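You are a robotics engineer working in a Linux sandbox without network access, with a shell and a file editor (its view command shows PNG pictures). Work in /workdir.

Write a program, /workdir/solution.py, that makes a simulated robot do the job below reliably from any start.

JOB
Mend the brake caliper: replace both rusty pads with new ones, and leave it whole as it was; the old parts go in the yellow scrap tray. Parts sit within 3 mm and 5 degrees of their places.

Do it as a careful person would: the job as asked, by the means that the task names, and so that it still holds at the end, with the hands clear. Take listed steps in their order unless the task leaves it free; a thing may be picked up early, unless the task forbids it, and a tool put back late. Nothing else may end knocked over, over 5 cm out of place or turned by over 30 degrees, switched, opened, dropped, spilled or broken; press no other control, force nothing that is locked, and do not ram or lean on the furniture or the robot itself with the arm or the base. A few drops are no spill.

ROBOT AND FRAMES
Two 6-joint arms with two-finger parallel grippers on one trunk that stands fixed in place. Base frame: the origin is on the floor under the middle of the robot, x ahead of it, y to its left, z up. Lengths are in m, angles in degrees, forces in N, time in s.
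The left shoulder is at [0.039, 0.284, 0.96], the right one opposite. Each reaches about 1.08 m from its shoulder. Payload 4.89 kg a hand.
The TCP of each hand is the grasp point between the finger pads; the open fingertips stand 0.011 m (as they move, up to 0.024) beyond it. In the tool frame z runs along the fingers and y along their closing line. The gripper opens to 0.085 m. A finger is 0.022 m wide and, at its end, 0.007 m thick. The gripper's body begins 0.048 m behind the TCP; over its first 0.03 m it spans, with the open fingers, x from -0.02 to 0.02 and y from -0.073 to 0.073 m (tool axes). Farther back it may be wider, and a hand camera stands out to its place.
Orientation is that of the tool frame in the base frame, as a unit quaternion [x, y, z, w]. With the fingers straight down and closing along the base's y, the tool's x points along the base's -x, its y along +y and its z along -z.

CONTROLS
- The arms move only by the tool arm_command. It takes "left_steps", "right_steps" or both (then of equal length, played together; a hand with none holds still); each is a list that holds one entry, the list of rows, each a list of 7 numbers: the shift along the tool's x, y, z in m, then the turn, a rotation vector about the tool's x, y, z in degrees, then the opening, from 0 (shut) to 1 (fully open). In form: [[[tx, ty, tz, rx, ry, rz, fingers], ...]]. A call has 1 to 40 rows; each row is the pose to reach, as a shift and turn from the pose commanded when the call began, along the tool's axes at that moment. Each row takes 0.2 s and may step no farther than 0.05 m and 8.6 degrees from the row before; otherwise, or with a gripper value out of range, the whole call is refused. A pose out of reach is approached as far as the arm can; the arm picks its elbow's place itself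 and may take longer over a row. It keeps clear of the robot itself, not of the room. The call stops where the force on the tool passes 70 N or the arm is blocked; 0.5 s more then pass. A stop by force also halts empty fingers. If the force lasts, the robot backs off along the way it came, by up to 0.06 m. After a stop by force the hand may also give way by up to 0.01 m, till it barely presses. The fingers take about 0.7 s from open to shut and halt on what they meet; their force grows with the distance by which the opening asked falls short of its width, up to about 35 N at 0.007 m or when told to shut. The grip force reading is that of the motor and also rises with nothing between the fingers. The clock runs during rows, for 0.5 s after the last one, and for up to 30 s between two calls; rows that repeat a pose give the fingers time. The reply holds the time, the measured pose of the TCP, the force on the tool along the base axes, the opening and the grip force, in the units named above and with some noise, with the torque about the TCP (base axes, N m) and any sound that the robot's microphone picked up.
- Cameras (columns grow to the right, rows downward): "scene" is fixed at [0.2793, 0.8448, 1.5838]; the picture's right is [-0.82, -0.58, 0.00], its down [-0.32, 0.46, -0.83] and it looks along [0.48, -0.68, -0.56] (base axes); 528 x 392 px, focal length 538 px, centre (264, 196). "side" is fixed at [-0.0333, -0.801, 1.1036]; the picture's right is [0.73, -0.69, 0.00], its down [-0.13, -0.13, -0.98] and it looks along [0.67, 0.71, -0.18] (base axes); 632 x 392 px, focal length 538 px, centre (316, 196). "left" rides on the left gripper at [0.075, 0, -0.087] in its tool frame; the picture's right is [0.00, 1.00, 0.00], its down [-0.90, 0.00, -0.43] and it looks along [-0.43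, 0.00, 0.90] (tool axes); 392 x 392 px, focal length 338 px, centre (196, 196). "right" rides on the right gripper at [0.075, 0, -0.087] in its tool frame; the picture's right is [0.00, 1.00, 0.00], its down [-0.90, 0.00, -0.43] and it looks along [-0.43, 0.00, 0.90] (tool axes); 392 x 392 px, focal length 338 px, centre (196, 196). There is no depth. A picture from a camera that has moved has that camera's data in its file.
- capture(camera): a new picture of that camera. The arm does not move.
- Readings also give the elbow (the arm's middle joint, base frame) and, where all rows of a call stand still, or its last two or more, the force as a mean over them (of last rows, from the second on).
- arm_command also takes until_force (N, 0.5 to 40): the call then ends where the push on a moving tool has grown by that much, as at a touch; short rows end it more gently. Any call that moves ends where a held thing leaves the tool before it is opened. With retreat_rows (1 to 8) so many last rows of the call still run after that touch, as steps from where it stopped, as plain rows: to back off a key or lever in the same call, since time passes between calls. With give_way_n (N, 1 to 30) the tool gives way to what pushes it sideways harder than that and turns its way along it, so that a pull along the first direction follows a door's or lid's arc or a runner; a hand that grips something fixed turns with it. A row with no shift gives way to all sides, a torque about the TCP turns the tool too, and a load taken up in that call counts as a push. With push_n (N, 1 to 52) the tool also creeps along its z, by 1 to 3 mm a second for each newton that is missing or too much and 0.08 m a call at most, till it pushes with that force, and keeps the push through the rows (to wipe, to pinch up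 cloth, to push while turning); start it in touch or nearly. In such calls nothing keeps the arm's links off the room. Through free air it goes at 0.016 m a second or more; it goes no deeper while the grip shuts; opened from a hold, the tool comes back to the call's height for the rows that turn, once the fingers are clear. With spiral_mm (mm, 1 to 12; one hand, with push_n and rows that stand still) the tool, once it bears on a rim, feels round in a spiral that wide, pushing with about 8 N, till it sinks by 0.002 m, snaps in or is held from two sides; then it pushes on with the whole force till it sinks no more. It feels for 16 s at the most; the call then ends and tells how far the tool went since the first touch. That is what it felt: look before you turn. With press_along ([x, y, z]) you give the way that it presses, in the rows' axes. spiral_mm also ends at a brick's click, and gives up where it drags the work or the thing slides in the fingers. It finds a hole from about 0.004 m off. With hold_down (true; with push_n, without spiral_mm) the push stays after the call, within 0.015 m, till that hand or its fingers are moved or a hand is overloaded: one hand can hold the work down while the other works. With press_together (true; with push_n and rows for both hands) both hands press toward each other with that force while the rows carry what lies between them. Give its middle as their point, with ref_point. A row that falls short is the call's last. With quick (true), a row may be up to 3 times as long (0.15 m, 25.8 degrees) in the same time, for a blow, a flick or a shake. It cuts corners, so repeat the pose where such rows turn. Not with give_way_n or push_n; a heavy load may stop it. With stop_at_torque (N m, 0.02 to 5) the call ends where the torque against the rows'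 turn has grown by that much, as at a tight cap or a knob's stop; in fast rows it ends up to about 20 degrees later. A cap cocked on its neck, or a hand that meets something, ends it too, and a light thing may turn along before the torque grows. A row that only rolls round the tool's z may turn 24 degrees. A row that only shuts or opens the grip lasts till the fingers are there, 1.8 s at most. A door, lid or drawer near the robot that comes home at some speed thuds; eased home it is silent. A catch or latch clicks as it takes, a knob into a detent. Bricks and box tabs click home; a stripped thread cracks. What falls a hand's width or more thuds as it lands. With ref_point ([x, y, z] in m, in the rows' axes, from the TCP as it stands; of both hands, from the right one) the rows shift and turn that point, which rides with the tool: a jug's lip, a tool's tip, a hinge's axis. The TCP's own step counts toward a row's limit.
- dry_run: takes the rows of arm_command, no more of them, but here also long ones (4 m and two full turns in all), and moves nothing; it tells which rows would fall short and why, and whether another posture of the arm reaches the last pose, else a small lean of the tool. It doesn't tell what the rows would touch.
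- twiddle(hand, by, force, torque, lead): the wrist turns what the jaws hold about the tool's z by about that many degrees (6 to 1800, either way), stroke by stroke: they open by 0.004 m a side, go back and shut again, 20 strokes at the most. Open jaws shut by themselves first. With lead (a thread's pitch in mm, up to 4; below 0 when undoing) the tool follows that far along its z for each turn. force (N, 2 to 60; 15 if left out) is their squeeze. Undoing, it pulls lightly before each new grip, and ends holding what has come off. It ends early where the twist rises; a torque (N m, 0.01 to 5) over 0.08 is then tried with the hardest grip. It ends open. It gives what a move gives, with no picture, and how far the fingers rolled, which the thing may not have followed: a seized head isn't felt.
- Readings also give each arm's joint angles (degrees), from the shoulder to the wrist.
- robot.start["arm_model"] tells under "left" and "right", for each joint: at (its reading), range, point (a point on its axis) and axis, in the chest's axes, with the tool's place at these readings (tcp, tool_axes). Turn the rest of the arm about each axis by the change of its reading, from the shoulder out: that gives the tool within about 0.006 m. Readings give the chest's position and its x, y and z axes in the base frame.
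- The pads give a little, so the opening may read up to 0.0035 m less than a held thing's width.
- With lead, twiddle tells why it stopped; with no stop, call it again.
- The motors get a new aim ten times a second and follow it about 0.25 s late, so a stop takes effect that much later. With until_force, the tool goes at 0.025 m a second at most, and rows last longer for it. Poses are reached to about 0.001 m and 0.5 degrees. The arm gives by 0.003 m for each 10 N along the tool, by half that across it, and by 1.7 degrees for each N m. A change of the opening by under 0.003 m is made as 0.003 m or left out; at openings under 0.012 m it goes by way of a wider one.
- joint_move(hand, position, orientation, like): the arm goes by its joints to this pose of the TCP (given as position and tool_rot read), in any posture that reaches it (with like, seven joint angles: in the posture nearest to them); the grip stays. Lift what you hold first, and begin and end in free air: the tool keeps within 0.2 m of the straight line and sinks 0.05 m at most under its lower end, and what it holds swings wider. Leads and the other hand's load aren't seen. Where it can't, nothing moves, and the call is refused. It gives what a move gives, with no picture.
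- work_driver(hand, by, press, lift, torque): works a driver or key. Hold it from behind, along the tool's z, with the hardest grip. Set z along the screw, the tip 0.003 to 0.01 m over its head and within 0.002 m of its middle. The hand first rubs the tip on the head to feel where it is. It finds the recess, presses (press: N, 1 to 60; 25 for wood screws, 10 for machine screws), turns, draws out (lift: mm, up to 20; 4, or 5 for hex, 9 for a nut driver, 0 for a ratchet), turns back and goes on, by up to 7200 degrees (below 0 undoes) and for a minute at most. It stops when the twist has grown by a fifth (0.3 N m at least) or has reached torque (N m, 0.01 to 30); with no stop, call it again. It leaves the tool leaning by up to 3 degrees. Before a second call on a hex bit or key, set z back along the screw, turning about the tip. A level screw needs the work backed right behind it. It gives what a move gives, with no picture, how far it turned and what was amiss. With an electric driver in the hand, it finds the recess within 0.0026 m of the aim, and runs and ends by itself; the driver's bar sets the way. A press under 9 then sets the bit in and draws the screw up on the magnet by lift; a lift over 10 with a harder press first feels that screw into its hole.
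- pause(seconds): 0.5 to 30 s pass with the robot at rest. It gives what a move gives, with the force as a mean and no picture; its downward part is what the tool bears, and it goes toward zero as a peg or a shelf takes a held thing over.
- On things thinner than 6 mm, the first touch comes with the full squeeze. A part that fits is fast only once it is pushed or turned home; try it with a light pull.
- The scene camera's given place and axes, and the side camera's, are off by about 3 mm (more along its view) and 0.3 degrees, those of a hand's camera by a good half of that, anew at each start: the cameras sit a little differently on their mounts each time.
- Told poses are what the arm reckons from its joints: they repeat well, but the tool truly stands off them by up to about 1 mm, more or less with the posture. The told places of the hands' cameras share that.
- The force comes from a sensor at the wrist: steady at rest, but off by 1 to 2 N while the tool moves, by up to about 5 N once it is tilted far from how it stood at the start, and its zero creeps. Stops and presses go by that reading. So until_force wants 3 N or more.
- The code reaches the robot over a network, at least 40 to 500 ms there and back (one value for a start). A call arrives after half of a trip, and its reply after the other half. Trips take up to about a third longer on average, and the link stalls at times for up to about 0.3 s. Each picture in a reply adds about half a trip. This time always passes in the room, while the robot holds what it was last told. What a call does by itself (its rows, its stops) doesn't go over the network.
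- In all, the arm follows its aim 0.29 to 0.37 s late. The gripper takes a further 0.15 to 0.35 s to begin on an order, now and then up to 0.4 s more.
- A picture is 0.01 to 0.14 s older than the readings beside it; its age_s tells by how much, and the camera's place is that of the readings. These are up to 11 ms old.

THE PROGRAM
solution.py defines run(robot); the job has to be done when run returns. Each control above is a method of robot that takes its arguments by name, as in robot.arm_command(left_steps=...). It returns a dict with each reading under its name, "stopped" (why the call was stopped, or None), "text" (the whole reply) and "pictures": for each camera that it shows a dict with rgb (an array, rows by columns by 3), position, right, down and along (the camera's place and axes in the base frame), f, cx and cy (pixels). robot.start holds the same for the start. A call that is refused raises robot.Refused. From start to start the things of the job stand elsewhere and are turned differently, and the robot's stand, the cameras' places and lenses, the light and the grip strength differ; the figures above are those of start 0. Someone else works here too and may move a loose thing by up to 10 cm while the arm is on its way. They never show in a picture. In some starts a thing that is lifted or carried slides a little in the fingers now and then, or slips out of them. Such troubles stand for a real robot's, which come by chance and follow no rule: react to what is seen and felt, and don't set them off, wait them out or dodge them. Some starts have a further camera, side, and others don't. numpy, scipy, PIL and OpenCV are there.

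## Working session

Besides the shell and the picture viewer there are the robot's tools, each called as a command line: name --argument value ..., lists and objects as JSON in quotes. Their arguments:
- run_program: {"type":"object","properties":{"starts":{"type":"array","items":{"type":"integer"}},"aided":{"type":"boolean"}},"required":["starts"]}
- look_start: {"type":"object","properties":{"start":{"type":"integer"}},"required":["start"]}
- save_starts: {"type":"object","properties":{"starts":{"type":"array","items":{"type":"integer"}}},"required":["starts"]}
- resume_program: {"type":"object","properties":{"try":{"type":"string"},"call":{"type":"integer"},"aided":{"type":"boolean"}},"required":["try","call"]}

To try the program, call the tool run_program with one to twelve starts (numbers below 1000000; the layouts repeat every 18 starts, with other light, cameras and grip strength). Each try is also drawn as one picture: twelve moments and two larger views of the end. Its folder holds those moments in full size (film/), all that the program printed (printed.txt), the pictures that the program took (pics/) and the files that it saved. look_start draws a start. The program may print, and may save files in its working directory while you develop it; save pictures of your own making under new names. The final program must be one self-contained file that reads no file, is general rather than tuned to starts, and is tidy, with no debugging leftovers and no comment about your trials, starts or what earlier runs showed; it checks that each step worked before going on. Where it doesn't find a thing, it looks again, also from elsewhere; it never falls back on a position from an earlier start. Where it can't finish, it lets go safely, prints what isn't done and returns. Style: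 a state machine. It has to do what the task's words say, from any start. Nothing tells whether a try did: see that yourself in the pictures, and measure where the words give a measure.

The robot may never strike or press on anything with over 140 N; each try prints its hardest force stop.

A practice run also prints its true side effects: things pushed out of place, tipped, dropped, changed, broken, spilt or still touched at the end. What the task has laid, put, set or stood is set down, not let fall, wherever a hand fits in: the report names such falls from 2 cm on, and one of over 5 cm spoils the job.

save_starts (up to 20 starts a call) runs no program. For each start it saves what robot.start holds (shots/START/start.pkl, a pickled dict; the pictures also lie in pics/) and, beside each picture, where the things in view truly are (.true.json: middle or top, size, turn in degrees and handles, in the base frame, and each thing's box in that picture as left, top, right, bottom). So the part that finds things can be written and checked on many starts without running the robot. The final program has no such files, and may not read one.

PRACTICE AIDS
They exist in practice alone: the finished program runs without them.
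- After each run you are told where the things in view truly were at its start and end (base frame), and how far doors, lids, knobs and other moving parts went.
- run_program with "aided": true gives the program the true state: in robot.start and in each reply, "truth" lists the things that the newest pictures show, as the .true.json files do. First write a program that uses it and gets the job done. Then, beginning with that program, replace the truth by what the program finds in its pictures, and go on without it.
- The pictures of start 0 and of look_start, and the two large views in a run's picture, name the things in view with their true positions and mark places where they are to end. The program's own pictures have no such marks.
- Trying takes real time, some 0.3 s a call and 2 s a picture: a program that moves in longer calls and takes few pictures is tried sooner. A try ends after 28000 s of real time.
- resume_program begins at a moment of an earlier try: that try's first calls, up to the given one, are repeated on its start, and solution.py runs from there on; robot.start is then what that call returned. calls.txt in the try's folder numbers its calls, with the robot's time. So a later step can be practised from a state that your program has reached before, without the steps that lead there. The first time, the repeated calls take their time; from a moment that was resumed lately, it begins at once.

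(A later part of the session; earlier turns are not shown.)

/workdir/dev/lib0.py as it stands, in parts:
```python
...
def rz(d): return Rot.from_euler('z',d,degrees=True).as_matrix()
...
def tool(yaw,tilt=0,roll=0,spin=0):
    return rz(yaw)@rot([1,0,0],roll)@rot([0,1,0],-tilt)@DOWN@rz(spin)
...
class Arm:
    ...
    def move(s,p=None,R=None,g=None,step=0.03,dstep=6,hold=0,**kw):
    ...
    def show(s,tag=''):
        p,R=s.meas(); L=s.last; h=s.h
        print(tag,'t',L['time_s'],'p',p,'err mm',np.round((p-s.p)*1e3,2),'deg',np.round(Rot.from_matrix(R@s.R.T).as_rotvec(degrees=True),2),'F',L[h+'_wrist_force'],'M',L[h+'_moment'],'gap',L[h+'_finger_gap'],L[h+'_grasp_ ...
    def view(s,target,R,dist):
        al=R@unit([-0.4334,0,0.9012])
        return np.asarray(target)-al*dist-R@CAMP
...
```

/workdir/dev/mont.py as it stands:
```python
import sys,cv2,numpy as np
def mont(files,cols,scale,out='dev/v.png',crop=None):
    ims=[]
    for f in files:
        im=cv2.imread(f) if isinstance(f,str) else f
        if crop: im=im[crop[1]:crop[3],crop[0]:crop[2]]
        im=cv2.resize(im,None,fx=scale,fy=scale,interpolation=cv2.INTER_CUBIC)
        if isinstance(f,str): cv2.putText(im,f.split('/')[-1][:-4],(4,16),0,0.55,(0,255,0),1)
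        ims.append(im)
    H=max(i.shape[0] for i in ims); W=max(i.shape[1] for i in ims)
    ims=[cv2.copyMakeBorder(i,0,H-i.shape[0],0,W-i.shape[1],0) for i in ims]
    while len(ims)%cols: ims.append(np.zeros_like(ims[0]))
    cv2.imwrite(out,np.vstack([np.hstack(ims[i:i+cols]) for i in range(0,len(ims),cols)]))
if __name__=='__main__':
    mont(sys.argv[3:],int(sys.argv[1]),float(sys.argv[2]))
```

View /workdir/dev/v.png

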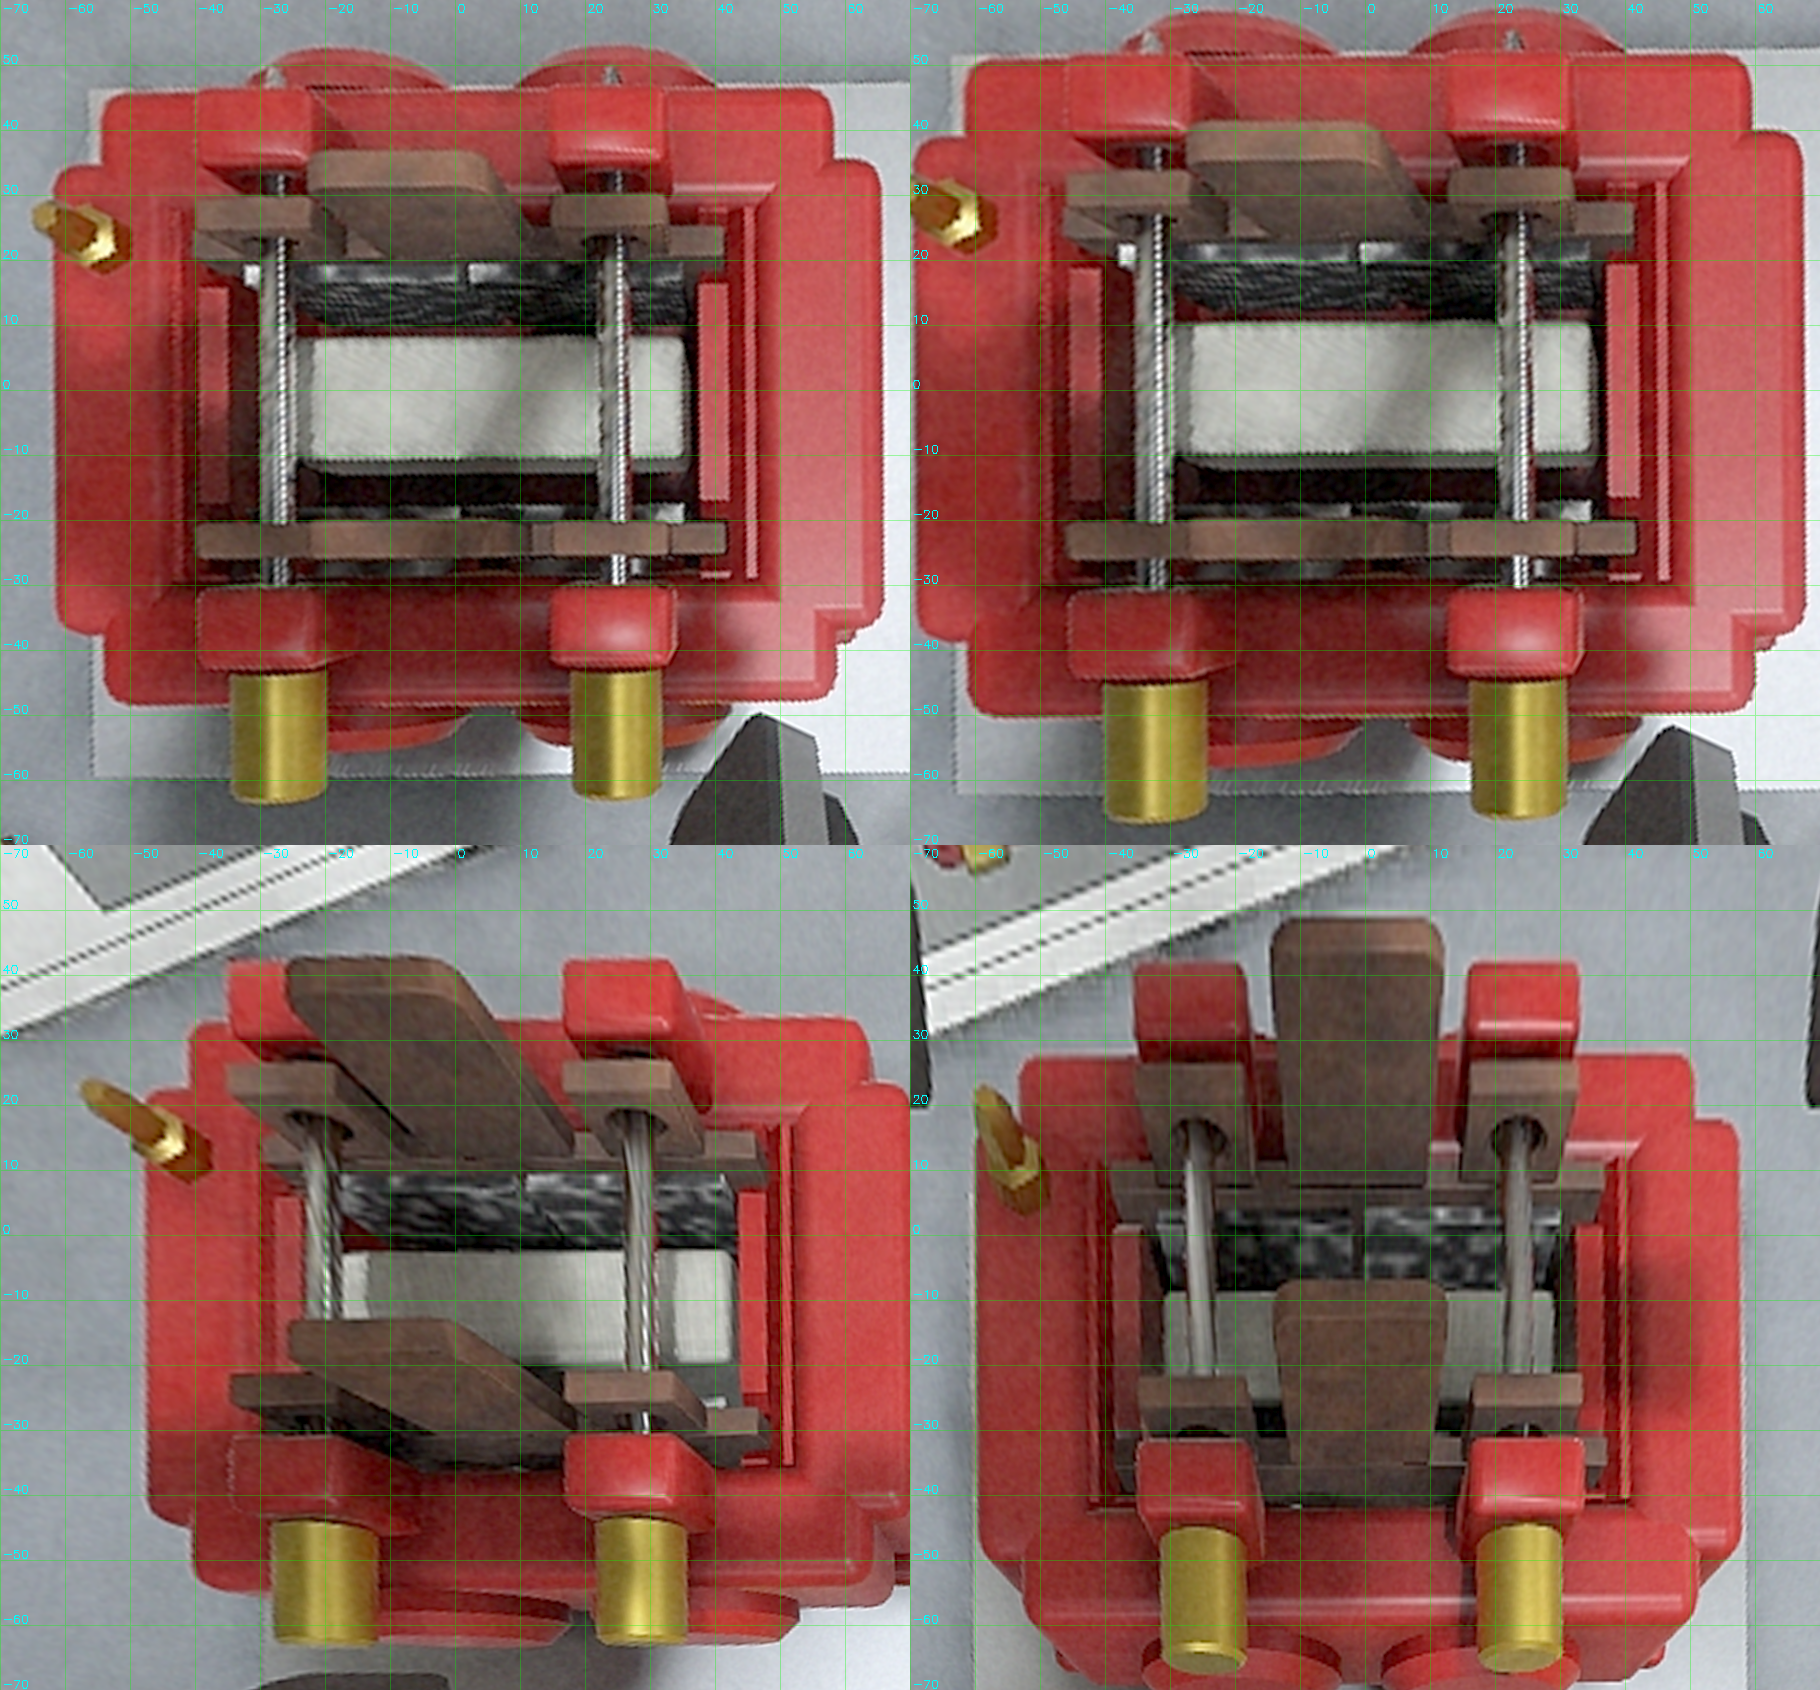

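```bash
cd /workdir; cat > dev/e2.py <<'E'
def run(robot):
    A=Arm(robot,'right'); Lf=Arm(robot,'left')
    O=np.array([0.8992,-0.0572,0.74]); yaw=22; Rc=rz(yaw)
    W=lambda x,y,z: O+Rc@np.array([x,y,z])*1e-3
    def cap(c='right'): 
        o=robot.capture(camera=c); print([ (t['name'],t['centre'],t['yaw'],t['tilt']) for t in o['truth'] if 'pin' in t['name'] or 'cali' in t['name']]); return o
    # rack, with the left hand
    for yw,t,d in[(0,0,0.2),(0,30,0.2),(-50,25,0.2)]:
        R=tool(yw,t); Lf.move(Lf.view([0.81,0.19,0.80],R,d),R,hold=2); cap('left')
    Lf.move([0.6,0.3,1.05],tool(0))
    for yw,t,d in[(0,0,0.17),(0,25,0.17),(60,20,0.17)]:
        R=tool(yw,t); A.move(A.view([0.775,-0.25,0.76],R,d),R,hold=2); cap()
    A.move(A.p+[0,0,0.1])
    R=tool(yaw,30)
    tip=W(-55,-26,73.5); p=tip-0.0243*R[:,2]
    A.move(p-R[:,2]*0.05,R,g=0.35,hold=2); cap()
    A.move(p,R,step=0.01,hold=2); A.show('at'); cap()
    A.move(g=0); A.move(hold=2); A.show('grip'); cap()
    for k in [1,2,3,4,5,6,8,10,15,20,30,40,50,60,70,76,80]:
        A.move(p-Rc[:,0]*k*1e-3,step=0.002,hold=3); A.show('pull %d'%k)
    cap()
    A.move(p-Rc[:,0]*0.1,step=0.005,hold=3); A.show('out'); cap()
    A.move(p-Rc[:,0]*0.1+Rc[:,1]*0.008+[0,0,0.01],step=0.005,hold=3); A.show('out'); cap()
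    A.move(p-Rc[:,0]*0.1,step=0.005,hold=3); 
    for k in [90,85,80,75,70,60,50,40,30,20,15,10,8,6,5,4,3,2,1,0,-1,-2]:
        A.move(p-Rc[:,0]*k*1e-3,step=0.002,hold=3); A.show('push %d'%k)
    cap()
    A.move(p); A.move(p-Rc[:,0]*0.078,step=0.004,hold=2); A.move(g=0.35); A.move(hold=4); cap(); A.move(A.p-R[:,2]*0.04,hold=2); cap(); cap('scene'); cap('side')
E
cat dev/lib0.py dev/e2.py > solution.py
```

```text
(no output)
```

run_program --starts '[0]' --aided true

```text
start 0: the program ran to its end; ended at 122 s after 76 calls; force stops 0; side effects: none; picture: runs/003_start0/film.png
truly, at the start (base frame, m): red caliper middle [0.899, -0.057, 0.784], turned -68.0 degrees; new blue pad middle [0.842, 0.19, 0.787], turned -90.0 degrees; new blue pad middle [0.778, 0.19, 0.787], turned 90.0 degrees; pad pin middle [0.883, -0.036, 0.82], turned -68.0 degrees; pad pin middle [0.902, -0.084, 0.82], turned -68.0 degrees; rusty pad middle [0.92, -0.049, 0.807], turned -68.0 degrees; rusty pad middle [0.878, -0.066, 0.807], turned 112.0 degrees; scrap top [0.703, -0.03, 0.744], turned -90.0 degrees; yellow scrap tray middle [0.703, -0.03, 0.754], turned -90.0 degrees
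truly, at the end (base frame, m): red caliper middle [0.848, -0.082, 0.784], turned -72.0 degrees; new blue pad middle [0.842, 0.19, 0.787], turned -90.0 degrees; new blue pad middle [0.778, 0.19, 0.787], turned 90.0 degrees; pad pin middle [0.833, -0.059, 0.82], turned -72.0 degrees; pad pin middle [0.836, -0.113, 0.82], turned -71.0 degrees; rusty pad middle [0.87, -0.074, 0.807], turned -72.0 degrees; rusty pad middle [0.827, -0.088, 0.807], turned 108.0 degrees; scrap top [0.685, -0.032, 0.744], turned -88.0 degrees; yellow scrap tray middle [0.685, -0.032, 0.754], turned -88.0 degrees; brake pad leaflet middle [1.144, 0.035, 0.873], turned -90.0 degrees
-0.16] gap 0.014 34.9 q [10.9, 47.8, 0.0, 81.6, 158.2, 84.8, -9.5] stop None []
push 5 t 99.2 p [ 0.8387 -0.1104  0.8344] err mm [-3.34 -2.07 -0.14] deg [-0.25  0.69 -0.19] F [-13.1, -7.4, 0.9] M [-0.15, 0.0, -0.14] gap 0.014 34.8 q [11.0, 48.0, 0.0, 81.2, 158.1, 84.7, -9.5] stop None []
push 4 t 100.7 p [ 0.8391 -0.1102  0.8345] err mm [-3.87 -2.24 -0.04] deg [-0.36  0.67 -0.22] F [-15.0, -9.0, 1.1] M [-0.13, 0.01, -0.09] gap 0.014 34.4 q [11.0, 48.0, 0.0, 81.1, 158.0, 84.8, -9.5] stop None []
push 3 t 102.2 p [ 0.8399 -0.11    0.8343] err mm [-4.   -2.41 -0.24] deg [-0.36  0.67 -0.22] F [-15.7, -9.3, 1.2] M [-0.09, -0.05, -0.12] gap 0.014 35.0 q [11.0, 48.1, 0.0, 80.9, 157.9, 84.8, -9.5] stop None []
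push 2 t 103.7 p [ 0.8415 -0.1092  0.8343] err mm [-3.33 -1.99 -0.24] deg [-0.26  0.58 -0.08] F [-16.1, -7.2, 1.6] M [-0.14, -0.19, -0.17] gap 0.014 35.1 q [11.0, 48.3, 0.0, 80.6, 157.8, 84.7, -9.5] stop None []
push 1 t 105.2 p [ 0.8417 -0.1091  0.8343] err mm [-4.05 -2.26 -0.24] deg [-0.37  0.55 -0.11] F [-16.6, -9.0, 2.2] M [-0.14, -0.17, -0.15] gap 0.014 35.7 q [11.0, 48.3, 0.0, 80.5, 157.8, 84.8, -9.5] stop None []
push 0 t 106.7 p [ 0.8429 -0.1084  0.8344] err mm [-3.78 -1.94 -0.14] deg [-0.36  0.67 -0.22] F [-15.8, -9.4, 1.7] M [-0.14, -0.1, -0.15] gap 0.014 34.6 q [11.0, 48.5, 0.0, 80.2, 157.6, 84.8, -9.4] stop None []
push -1 t 108.2 p [ 0.8434 -0.1082  0.8344] err mm [-4.21 -2.11 -0.14] deg [-0.34  0.56 -0.22] F [-16.0, -9.2, 1.2] M [-0.09, -0.09, -0.12] gap 0.014 34.5 q [11.0, 48.5, 0.0, 80.1, 157.5, 84.8, -9.4] stop None []
push -2 t 109.7 p [ 0.8452 -0.1078  0.8343] err mm [-3.33 -2.09 -0.24] deg [-0.23  0.58 -0.19] F [-15.4, -7.2, 0.7] M [-0.1, -0.13, -0.13] gap 0.014 35.0 q [11.0, 48.8, 0.0, 79.7, 157.4, 84.7, -9.4] stop None []
[('red caliper', [0.901, -0.057, 0.784], -68.0, 0), ('pad pin', [0.885, -0.035, 0.82], -68.0, 90), ('pad pin', [0.9, -0.085, 0.82], -68.0, 90)]
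[('red caliper', [0.848, -0.082, 0.784], -72.0, 0), ('pad pin', [0.833, -0.059, 0.82], -72.0, 90), ('pad pin', [0.836, -0.113, 0.82], -71.0, 90)]
[('red caliper', [0.848, -0.082, 0.784], -72.0, 0), ('pad pin', [0.833, -0.059, 0.82], -72.0, 90), ('pad pin', [0.836, -0.113, 0.82], -71.0, 90)]
[('red caliper', [0.848, -0.082, 0.784], -72.0, 0), ('pad pin', [0.833, -0.059, 0.82], -72.0, 90), ('pad pin', [0.836, -0.113, 0.82], -71.0, 90)]
[('red caliper', [0.848, -0.082, 0.784], -72.0, 0), ('pad pin', [0.833, -0.059, 0.82], -72.0, 90), ('pad pin', [0.836, -0.113, 0.82], -71.0, 90)]
```

```bash
cd /workdir; cut -c1-190 runs/003_start0/printed.txt | sed 's/ q \[.*//'; ls runs/003_start0/pics/*.png; P=runs/003_start0/pics; python3 dev/mont.py 3 1.6 $(ls $P/*.png | grep -v 000_ | head -6); cp dev/v.png dev/v1.png; python3 dev/mont.py 3 1.6 $(ls $P/*.png | grep -v 000_ | tail -n +7 | head -9)
```

```text
[('red caliper', [0.899, -0.057, 0.784], -68.0, 0), ('pad pin', [0.883, -0.036, 0.82], -68.0, 90), ('pad pin', [0.902, -0.084, 0.82], -68.0, 90)]
[('red caliper', [0.899, -0.057, 0.784], -68.0, 0), ('pad pin', [0.883, -0.036, 0.82], -68.0, 90), ('pad pin', [0.902, -0.084, 0.82], -68.0, 90)]
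[('red caliper', [0.899, -0.057, 0.784], -68.0, 0), ('pad pin', [0.883, -0.036, 0.82], -68.0, 90), ('pad pin', [0.902, -0.084, 0.82], -68.0, 90)]
[('red caliper', [0.899, -0.057, 0.784], -68.0, 0), ('pad pin', [0.883, -0.036, 0.82], -68.0, 90), ('pad pin', [0.902, -0.084, 0.82], -68.0, 90)]
[('red caliper', [0.899, -0.057, 0.784], -68.0, 0), ('pad pin', [0.883, -0.036, 0.82], -68.0, 90), ('pad pin', [0.902, -0.084, 0.82], -68.0, 90)]
[('red caliper', [0.899, -0.057, 0.784], -68.0, 0), ('pad pin', [0.883, -0.036, 0.82], -68.0, 90), ('pad pin', [0.902, -0.084, 0.82], -68.0, 90)]
[('red caliper', [0.899, -0.057, 0.784], -68.0, 0), ('pad pin', [0.883, -0.036, 0.82], -68.0, 90), ('pad pin', [0.902, -0.084, 0.82], -68.0, 90)]
at t 27.1 p [ 0.8468 -0.106   0.8343] err mm [ 0.12  0.46 -0.24] deg [ 0.08  0.02 -0.01] F [-1.5, 0.0, 0.2] M [0.05, -0.17, -0.03] gap 0.0296 0.0
[('red caliper', [0.899, -0.057, 0.784], -68.0, 0), ('pad pin', [0.883, -0.036, 0.82], -68.0, 90), ('pad pin', [0.902, -0.084, 0.82], -68.0, 90)]
grip t 30.1 p [ 0.8469 -0.1064  0.8343] err mm [ 0.22  0.06 -0.24] deg [ 0.13  0.06 -0.25] F [-0.9, -1.3, 0.4] M [-0.05, -0.21, -0.18] gap 0.014 35.0
[('red caliper', [0.899, -0.057, 0.784], -68.0, 0), ('pad pin', [0.883, -0.036, 0.82], -68.0, 90), ('pad pin', [0.902, -0.084, 0.82], -69.0, 90)]
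pull 1 t 31.7 p [ 0.8468 -0.1067  0.8341] err mm [ 1.05  0.14 -0.44] deg [ 0.13 -0.09 -0.13] F [2.1, 0.7, 0.0] M [-0.01, -0.24, -0.14] gap 0.014 34.6
pull 2 t 33.2 p [ 0.8467 -0.1066  0.834 ] err mm [ 1.87  0.61 -0.54] deg [ 0.15 -0.2  -0.13] F [6.5, 1.4, 0.2] M [0.01, -0.24, -0.16] gap 0.014 34.8
pull 3 t 34.7 p [ 0.8467 -0.1066  0.8339] err mm [ 2.8   0.99 -0.64] deg [ 0.17 -0.3  -0.14] F [9.3, 2.9, 0.1] M [-0.01, -0.3, -0.17] gap 0.014 34.6
pull 4 t 36.2 p [ 0.8464 -0.1068  0.8341] err mm [ 3.43  1.16 -0.44] deg [ 0.17 -0.3  -0.14] F [11.9, 4.7, -0.1] M [-0.05, -0.25, -0.18] gap 0.014 34.8
pull 5 t 37.8 p [ 0.8465 -0.107   0.834 ] err mm [ 4.46  1.33 -0.54] deg [ 0.17 -0.3  -0.14] F [11.9, 4.5, 0.1] M [-0.01, -0.3, -0.15] gap 0.014 34.7
pull 6 t 39.2 p [ 0.8449 -0.1073  0.834 ] err mm [ 3.78  1.41 -0.54] deg [ 0.14 -0.42 -0.39] F [12.0, 3.4, 0.5] M [0.0, -0.28, -0.22] gap 0.014 34.1
pull 8 t 41.0 p [ 0.8427 -0.108   0.8338] err mm [ 3.44  1.46 -0.74] deg [ 0.22 -0.41 -0.25] F [12.3, 3.8, 0.0] M [-0.05, -0.27, -0.25] gap 0.014 34.7
pull 10 t 42.5 p [ 0.842  -0.109   0.8342] err mm [ 4.59  1.21 -0.34] deg [ 0.17 -0.3  -0.14] F [12.0, 4.9, 0.2] M [-0.03, -0.26, -0.17] gap 0.014 35.1
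pull 15 t 44.4 p [ 0.8363 -0.1107  0.8343] err mm [ 3.53  1.38 -0.24] deg [ 0.2  -0.3  -0.25] F [12.1, 4.2, -0.4] M [0.01, -0.32, -0.2] gap 0.014 34.7
pull 20 t 46.3 p [ 0.8321 -0.1123  0.834 ] err mm [ 3.96  1.65 -0.54] deg [ 0.09 -0.32 -0.27] F [12.2, 3.6, 0.4] M [0.02, -0.24, -0.2] gap 0.014 34.1
pull 30 t 48.6 p [ 0.8228 -0.1161  0.8344] err mm [ 3.94  1.6  -0.14] deg [ 0.17 -0.3  -0.14] F [12.4, 4.8, 0.3] M [0.0, -0.22, -0.17] gap 0.014 35.3
pull 40 t 51.1 p [ 0.8134 -0.12    0.8345] err mm [ 3.81  1.45 -0.04] deg [ 0.3  -0.42 -0.09] F [11.7, 5.0, 0.3] M [0.02, -0.31, -0.15] gap 0.014 34.5
pull 50 t 53.4 p [ 0.8021 -0.1246  0.8349] err mm [1.78 0.59 0.36] deg [ 0.21 -0.07  0.01] F [2.2, 2.3, 0.7] M [-0.01, -0.21, -0.06] gap 0.014 34.4
pull 60 t 55.9 p [ 0.791  -0.1284  0.8348] err mm [-0.05  0.54  0.26] deg [ 0.13 -0.09 -0.13] F [-1.4, 0.1, 0.2] M [-0.03, -0.27, -0.14] gap 0.014 34.3
pull 70 t 58.2 p [ 0.7816 -0.1327  0.8345] err mm [-0.18 -0.02 -0.04] deg [ 0.08  0.02 -0.01] F [-1.2, 0.7, 0.0] M [-0.02, -0.18, -0.08] gap 0.014 34.4
pull 76 t 60.2 p [ 0.7766 -0.1347  0.8342] err mm [ 0.39  0.23 -0.34] deg [ 0.08  0.02 -0.01] F [-1.7, 0.8, -0.2] M [-0.03, -0.24, -0.09] gap 0.014 35.6
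pull 80 t 62.1 p [ 0.7726 -0.1364  0.8345] err mm [ 0.1   0.03 -0.04] deg [ 0.08  0.02 -0.01] F [-1.6, 0.8, -0.1] M [-0.04, -0.2, -0.09] gap 0.014 34.7
[('red caliper', [0.899, -0.057, 0.784], -68.0, 0), ('pad pin', [0.882, -0.036, 0.82], -68.0, 90), ('pad pin', [0.828, -0.114, 0.82], -68.0, 90)]
out t 64.5 p [ 0.7536 -0.1441  0.8339] err mm [-0.36 -0.18 -0.64] deg [ 0.08  0.02 -0.01] F [-1.7, 0.7, 0.2] M [-0.03, -0.2, -0.08] gap 0.014 35.0
[('red caliper', [0.899, -0.057, 0.784], -68.0, 0), ('pad pin', [0.882, -0.036, 0.82], -68.0, 90), ('pad pin', [0.809, -0.121, 0.82], -68.0, 90)]
out t 66.6 p [ 0.7508 -0.1359  0.8443] err mm [-0.16  0.6  -0.24] deg [ 0.08  0.02 -0.01] F [-2.4, 0.7, 0.0] M [-0.04, -0.29, -0.11] gap 0.014 35.0
[('red caliper', [0.899, -0.057, 0.784], -68.0, 0), ('pad pin', [0.882, -0.036, 0.82], -68.0, 90), ('pad pin', [0.806, -0.113, 0.83], -68.0, 90)]
push 90 t 71.2 p [ 0.7631 -0.14    0.8341] err mm [-0.13  0.18 -0.44] deg [ 0.08  0.02 -0.01] F [-2.0, 0.3, -0.6] M [0.01, -0.27, -0.06] gap 0.014 34.9
push 85 t 73.1 p [ 0.7678 -0.1382  0.8344] err mm [-0.07  0.1  -0.14] deg [ 0.08  0.02 -0.01] F [-1.8, 0.4, 0.2] M [-0.02, -0.22, -0.05] gap 0.014 34.8
push 80 t 75.0 p [ 0.7727 -0.1359  0.8343] err mm [ 0.2   0.53 -0.24] deg [ 0.1   0.02 -0.12] F [-1.6, 0.4, 0.2] M [-0.09, -0.24, -0.17] gap 0.014 34.9
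push 75 t 76.9 p [ 0.777  -0.1343  0.8341] err mm [-0.14  0.26 -0.44] deg [ 0.08  0.02 -0.01] F [-2.1, -0.3, -0.1] M [0.05, -0.29, -0.09] gap 0.014 34.3
push 70 t 78.8 p [ 0.7816 -0.1324  0.834 ] err mm [-0.18  0.28 -0.54] deg [ 0.08  0.02 -0.01] F [-2.1, 0.1, 0.1] M [0.0, -0.32, -0.09] gap 0.014 35.2
push 60 t 81.1 p [ 0.791  -0.1292  0.8341] err mm [-0.05 -0.26 -0.44] deg [ 0.08  0.02 -0.01] F [-1.9, 0.5, -0.3] M [-0.01, -0.25, -0.08] gap 0.014 35.0
push 50 t 83.6 p [ 0.7992 -0.1259  0.8342] err mm [-1.12 -0.71 -0.34] deg [-0.05  0.25 -0.16] F [-6.2, -0.9, -0.2] M [-0.14, -0.19, -0.18] gap 0.014 34.7
push 40 t 85.9 p [ 0.8053 -0.1233  0.835 ] err mm [-4.29 -1.85  0.46] deg [-0.07  0.5  -0.28] F [-15.9, -6.2, 1.0] M [-0.07, -0.13, -0.17] gap 0.014 34.7
push 30 t 88.4 p [ 0.8148 -0.1199  0.8344] err mm [-4.06 -2.2  -0.14] deg [-0.23  0.58 -0.19] F [-15.8, -7.6, 1.1] M [-0.1, -0.06, -0.12] gap 0.014 34.8
push 20 t 90.7 p [ 0.824  -0.1161  0.8343] err mm [-4.14 -2.15 -0.24] deg [-0.25  0.69 -0.19] F [-16.5, -7.9, 1.6] M [-0.21, -0.08, -0.18] gap 0.014 35.0
push 15 t 92.6 p [ 0.8293 -0.1142  0.8344] err mm [-3.47 -2.12 -0.14] deg [-0.26  0.58 -0.08] F [-15.2, -7.0, 1.1] M [-0.21, -0.04, -0.17] gap 0.014 34.7
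push 10 t 94.5 p [ 0.8337 -0.1123  0.8343] err mm [-3.71 -2.09 -0.24] deg [-0.25  0.69 -0.19] F [-15.6, -7.5, 1.5] M [-0.17, -0.07, -0.17] gap 0.014 34.7
push 8 t 96.0 p [ 0.835  -0.1117  0.8342] err mm [-4.26 -2.24 -0.34] deg [-0.39  0.66 -0.11] F [-15.9, -9.1, 0.9] M [-0.11, -0.14, -0.12] gap 0.014 34.5
push 6 t 97.7 p [ 0.8371 -0.1109  0.8344] err mm [-4.02 -2.19 -0.14] deg [-0.36  0.67 -0.22] F [-15.8, -8.8, 1.2] M [-0.15, -0.08, -0.16] gap 0.014 34.9
push 5 t 99.2 p [ 0.8387 -0.1104  0.8344] err mm [-3.34 -2.07 -0.14] deg [-0.25  0.69 -0.19] F [-13.1, -7.4, 0.9] M [-0.15, 0.0, -0.14] gap 0.014 34.8
push 4 t 100.7 p [ 0.8391 -0.1102  0.8345] err mm [-3.87 -2.24 -0.04] deg [-0.36  0.67 -0.22] F [-15.0, -9.0, 1.1] M [-0.13, 0.01, -0.09] gap 0.014 34.4
push 3 t 102.2 p [ 0.8399 -0.11    0.8343] err mm [-4.   -2.41 -0.24] deg [-0.36  0.67 -0.22] F [-15.7, -9.3, 1.2] M [-0.09, -0.05, -0.12] gap 0.014 35.0
push 2 t 103.7 p [ 0.8415 -0.1092  0.8343] err mm [-3.33 -1.99 -0.24] deg [-0.26  0.58 -0.08] F [-16.1, -7.2, 1.6] M [-0.14, -0.19, -0.17] gap 0.014 35.1
push 1 t 105.2 p [ 0.8417 -0.1091  0.8343] err mm [-4.05 -2.26 -0.24] deg [-0.37  0.55 -0.11] F [-16.6, -9.0, 2.2] M [-0.14, -0.17, -0.15] gap 0.014 35.7
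push 0 t 106.7 p [ 0.8429 -0.1084  0.8344] err mm [-3.78 -1.94 -0.14] deg [-0.36  0.67 -0.22] F [-15.8, -9.4, 1.7] M [-0.14, -0.1, -0.15] gap 0.014 34.6
push -1 t 108.2 p [ 0.8434 -0.1082  0.8344] err mm [-4.21 -2.11 -0.14] deg [-0.34  0.56 -0.22] F [-16.0, -9.2, 1.2] M [-0.09, -0.09, -0.12] gap 0.014 34.5
push -2 t 109.7 p [ 0.8452 -0.1078  0.8343] err mm [-3.33 -2.09 -0.24] deg [-0.23  0.58 -0.19] F [-15.4, -7.2, 0.7] M [-0.1, -0.13, -0.13] gap 0.014 35.0
[('red caliper', [0.901, -0.057, 0.784], -68.0, 0), ('pad pin', [0.885, -0.035, 0.82], -68.0, 90), ('pad pin', [0.9, -0.085, 0.82], -68.0, 90)]
[('red caliper', [0.848, -0.082, 0.784], -72.0, 0), ('pad pin', [0.833, -0.059, 0.82], -72.0, 90), ('pad pin', [0.836, -0.113, 0.82], -71.0, 90)]
[('red caliper', [0.848, -0.082, 0.784], -72.0, 0), ('pad pin', [0.833, -0.059, 0.82], -72.0, 90), ('pad pin', [0.836, -0.113, 0.82], -71.0, 90)]
[('red caliper', [0.848, -0.082, 0.784], -72.0, 0), ('pad pin', [0.833, -0.059, 0.82], -72.0, 90), ('pad pin', [0.836, -0.113, 0.82], -71.0, 90)]
[('red caliper', [0.848, -0.082, 0.784], -72.0, 0), ('pad pin', [0.833, -0.059, 0.82], -72.0, 90), ('pad pin', [0.836, -0.113, 0.82], -71.0, 90)]
runs/003_start0/pics/000_left.png
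runs/003_start0/pics/000_right.png
runs/003_start0/pics/000_scene.png
runs/003_start0/pics/000_side.png
runs/003_start0/pics/002_left.png
runs/003_start0/pics/005_left.png
runs/003_start0/pics/007_left.png
runs/003_start0/pics/011_right.png
runs/003_start0/pics/014_right.png
runs/003_start0/pics/016_right.png
runs/003_start0/pics/020_right.png
runs/003_start0/pics/022_right.png
runs/003_start0/pics/026_right.png
runs/003_start0/pics/049_right.png
runs/003_start0/pics/051_right.png
runs/003_start0/pics/054_right.png
runs/003_start0/pics/085_right.png
runs/003_start0/pics/091_right.png
runs/003_start0/pics/093_right.png
runs/003_start0/pics/094_scene.png
runs/003_start0/pics/095_side.png
```

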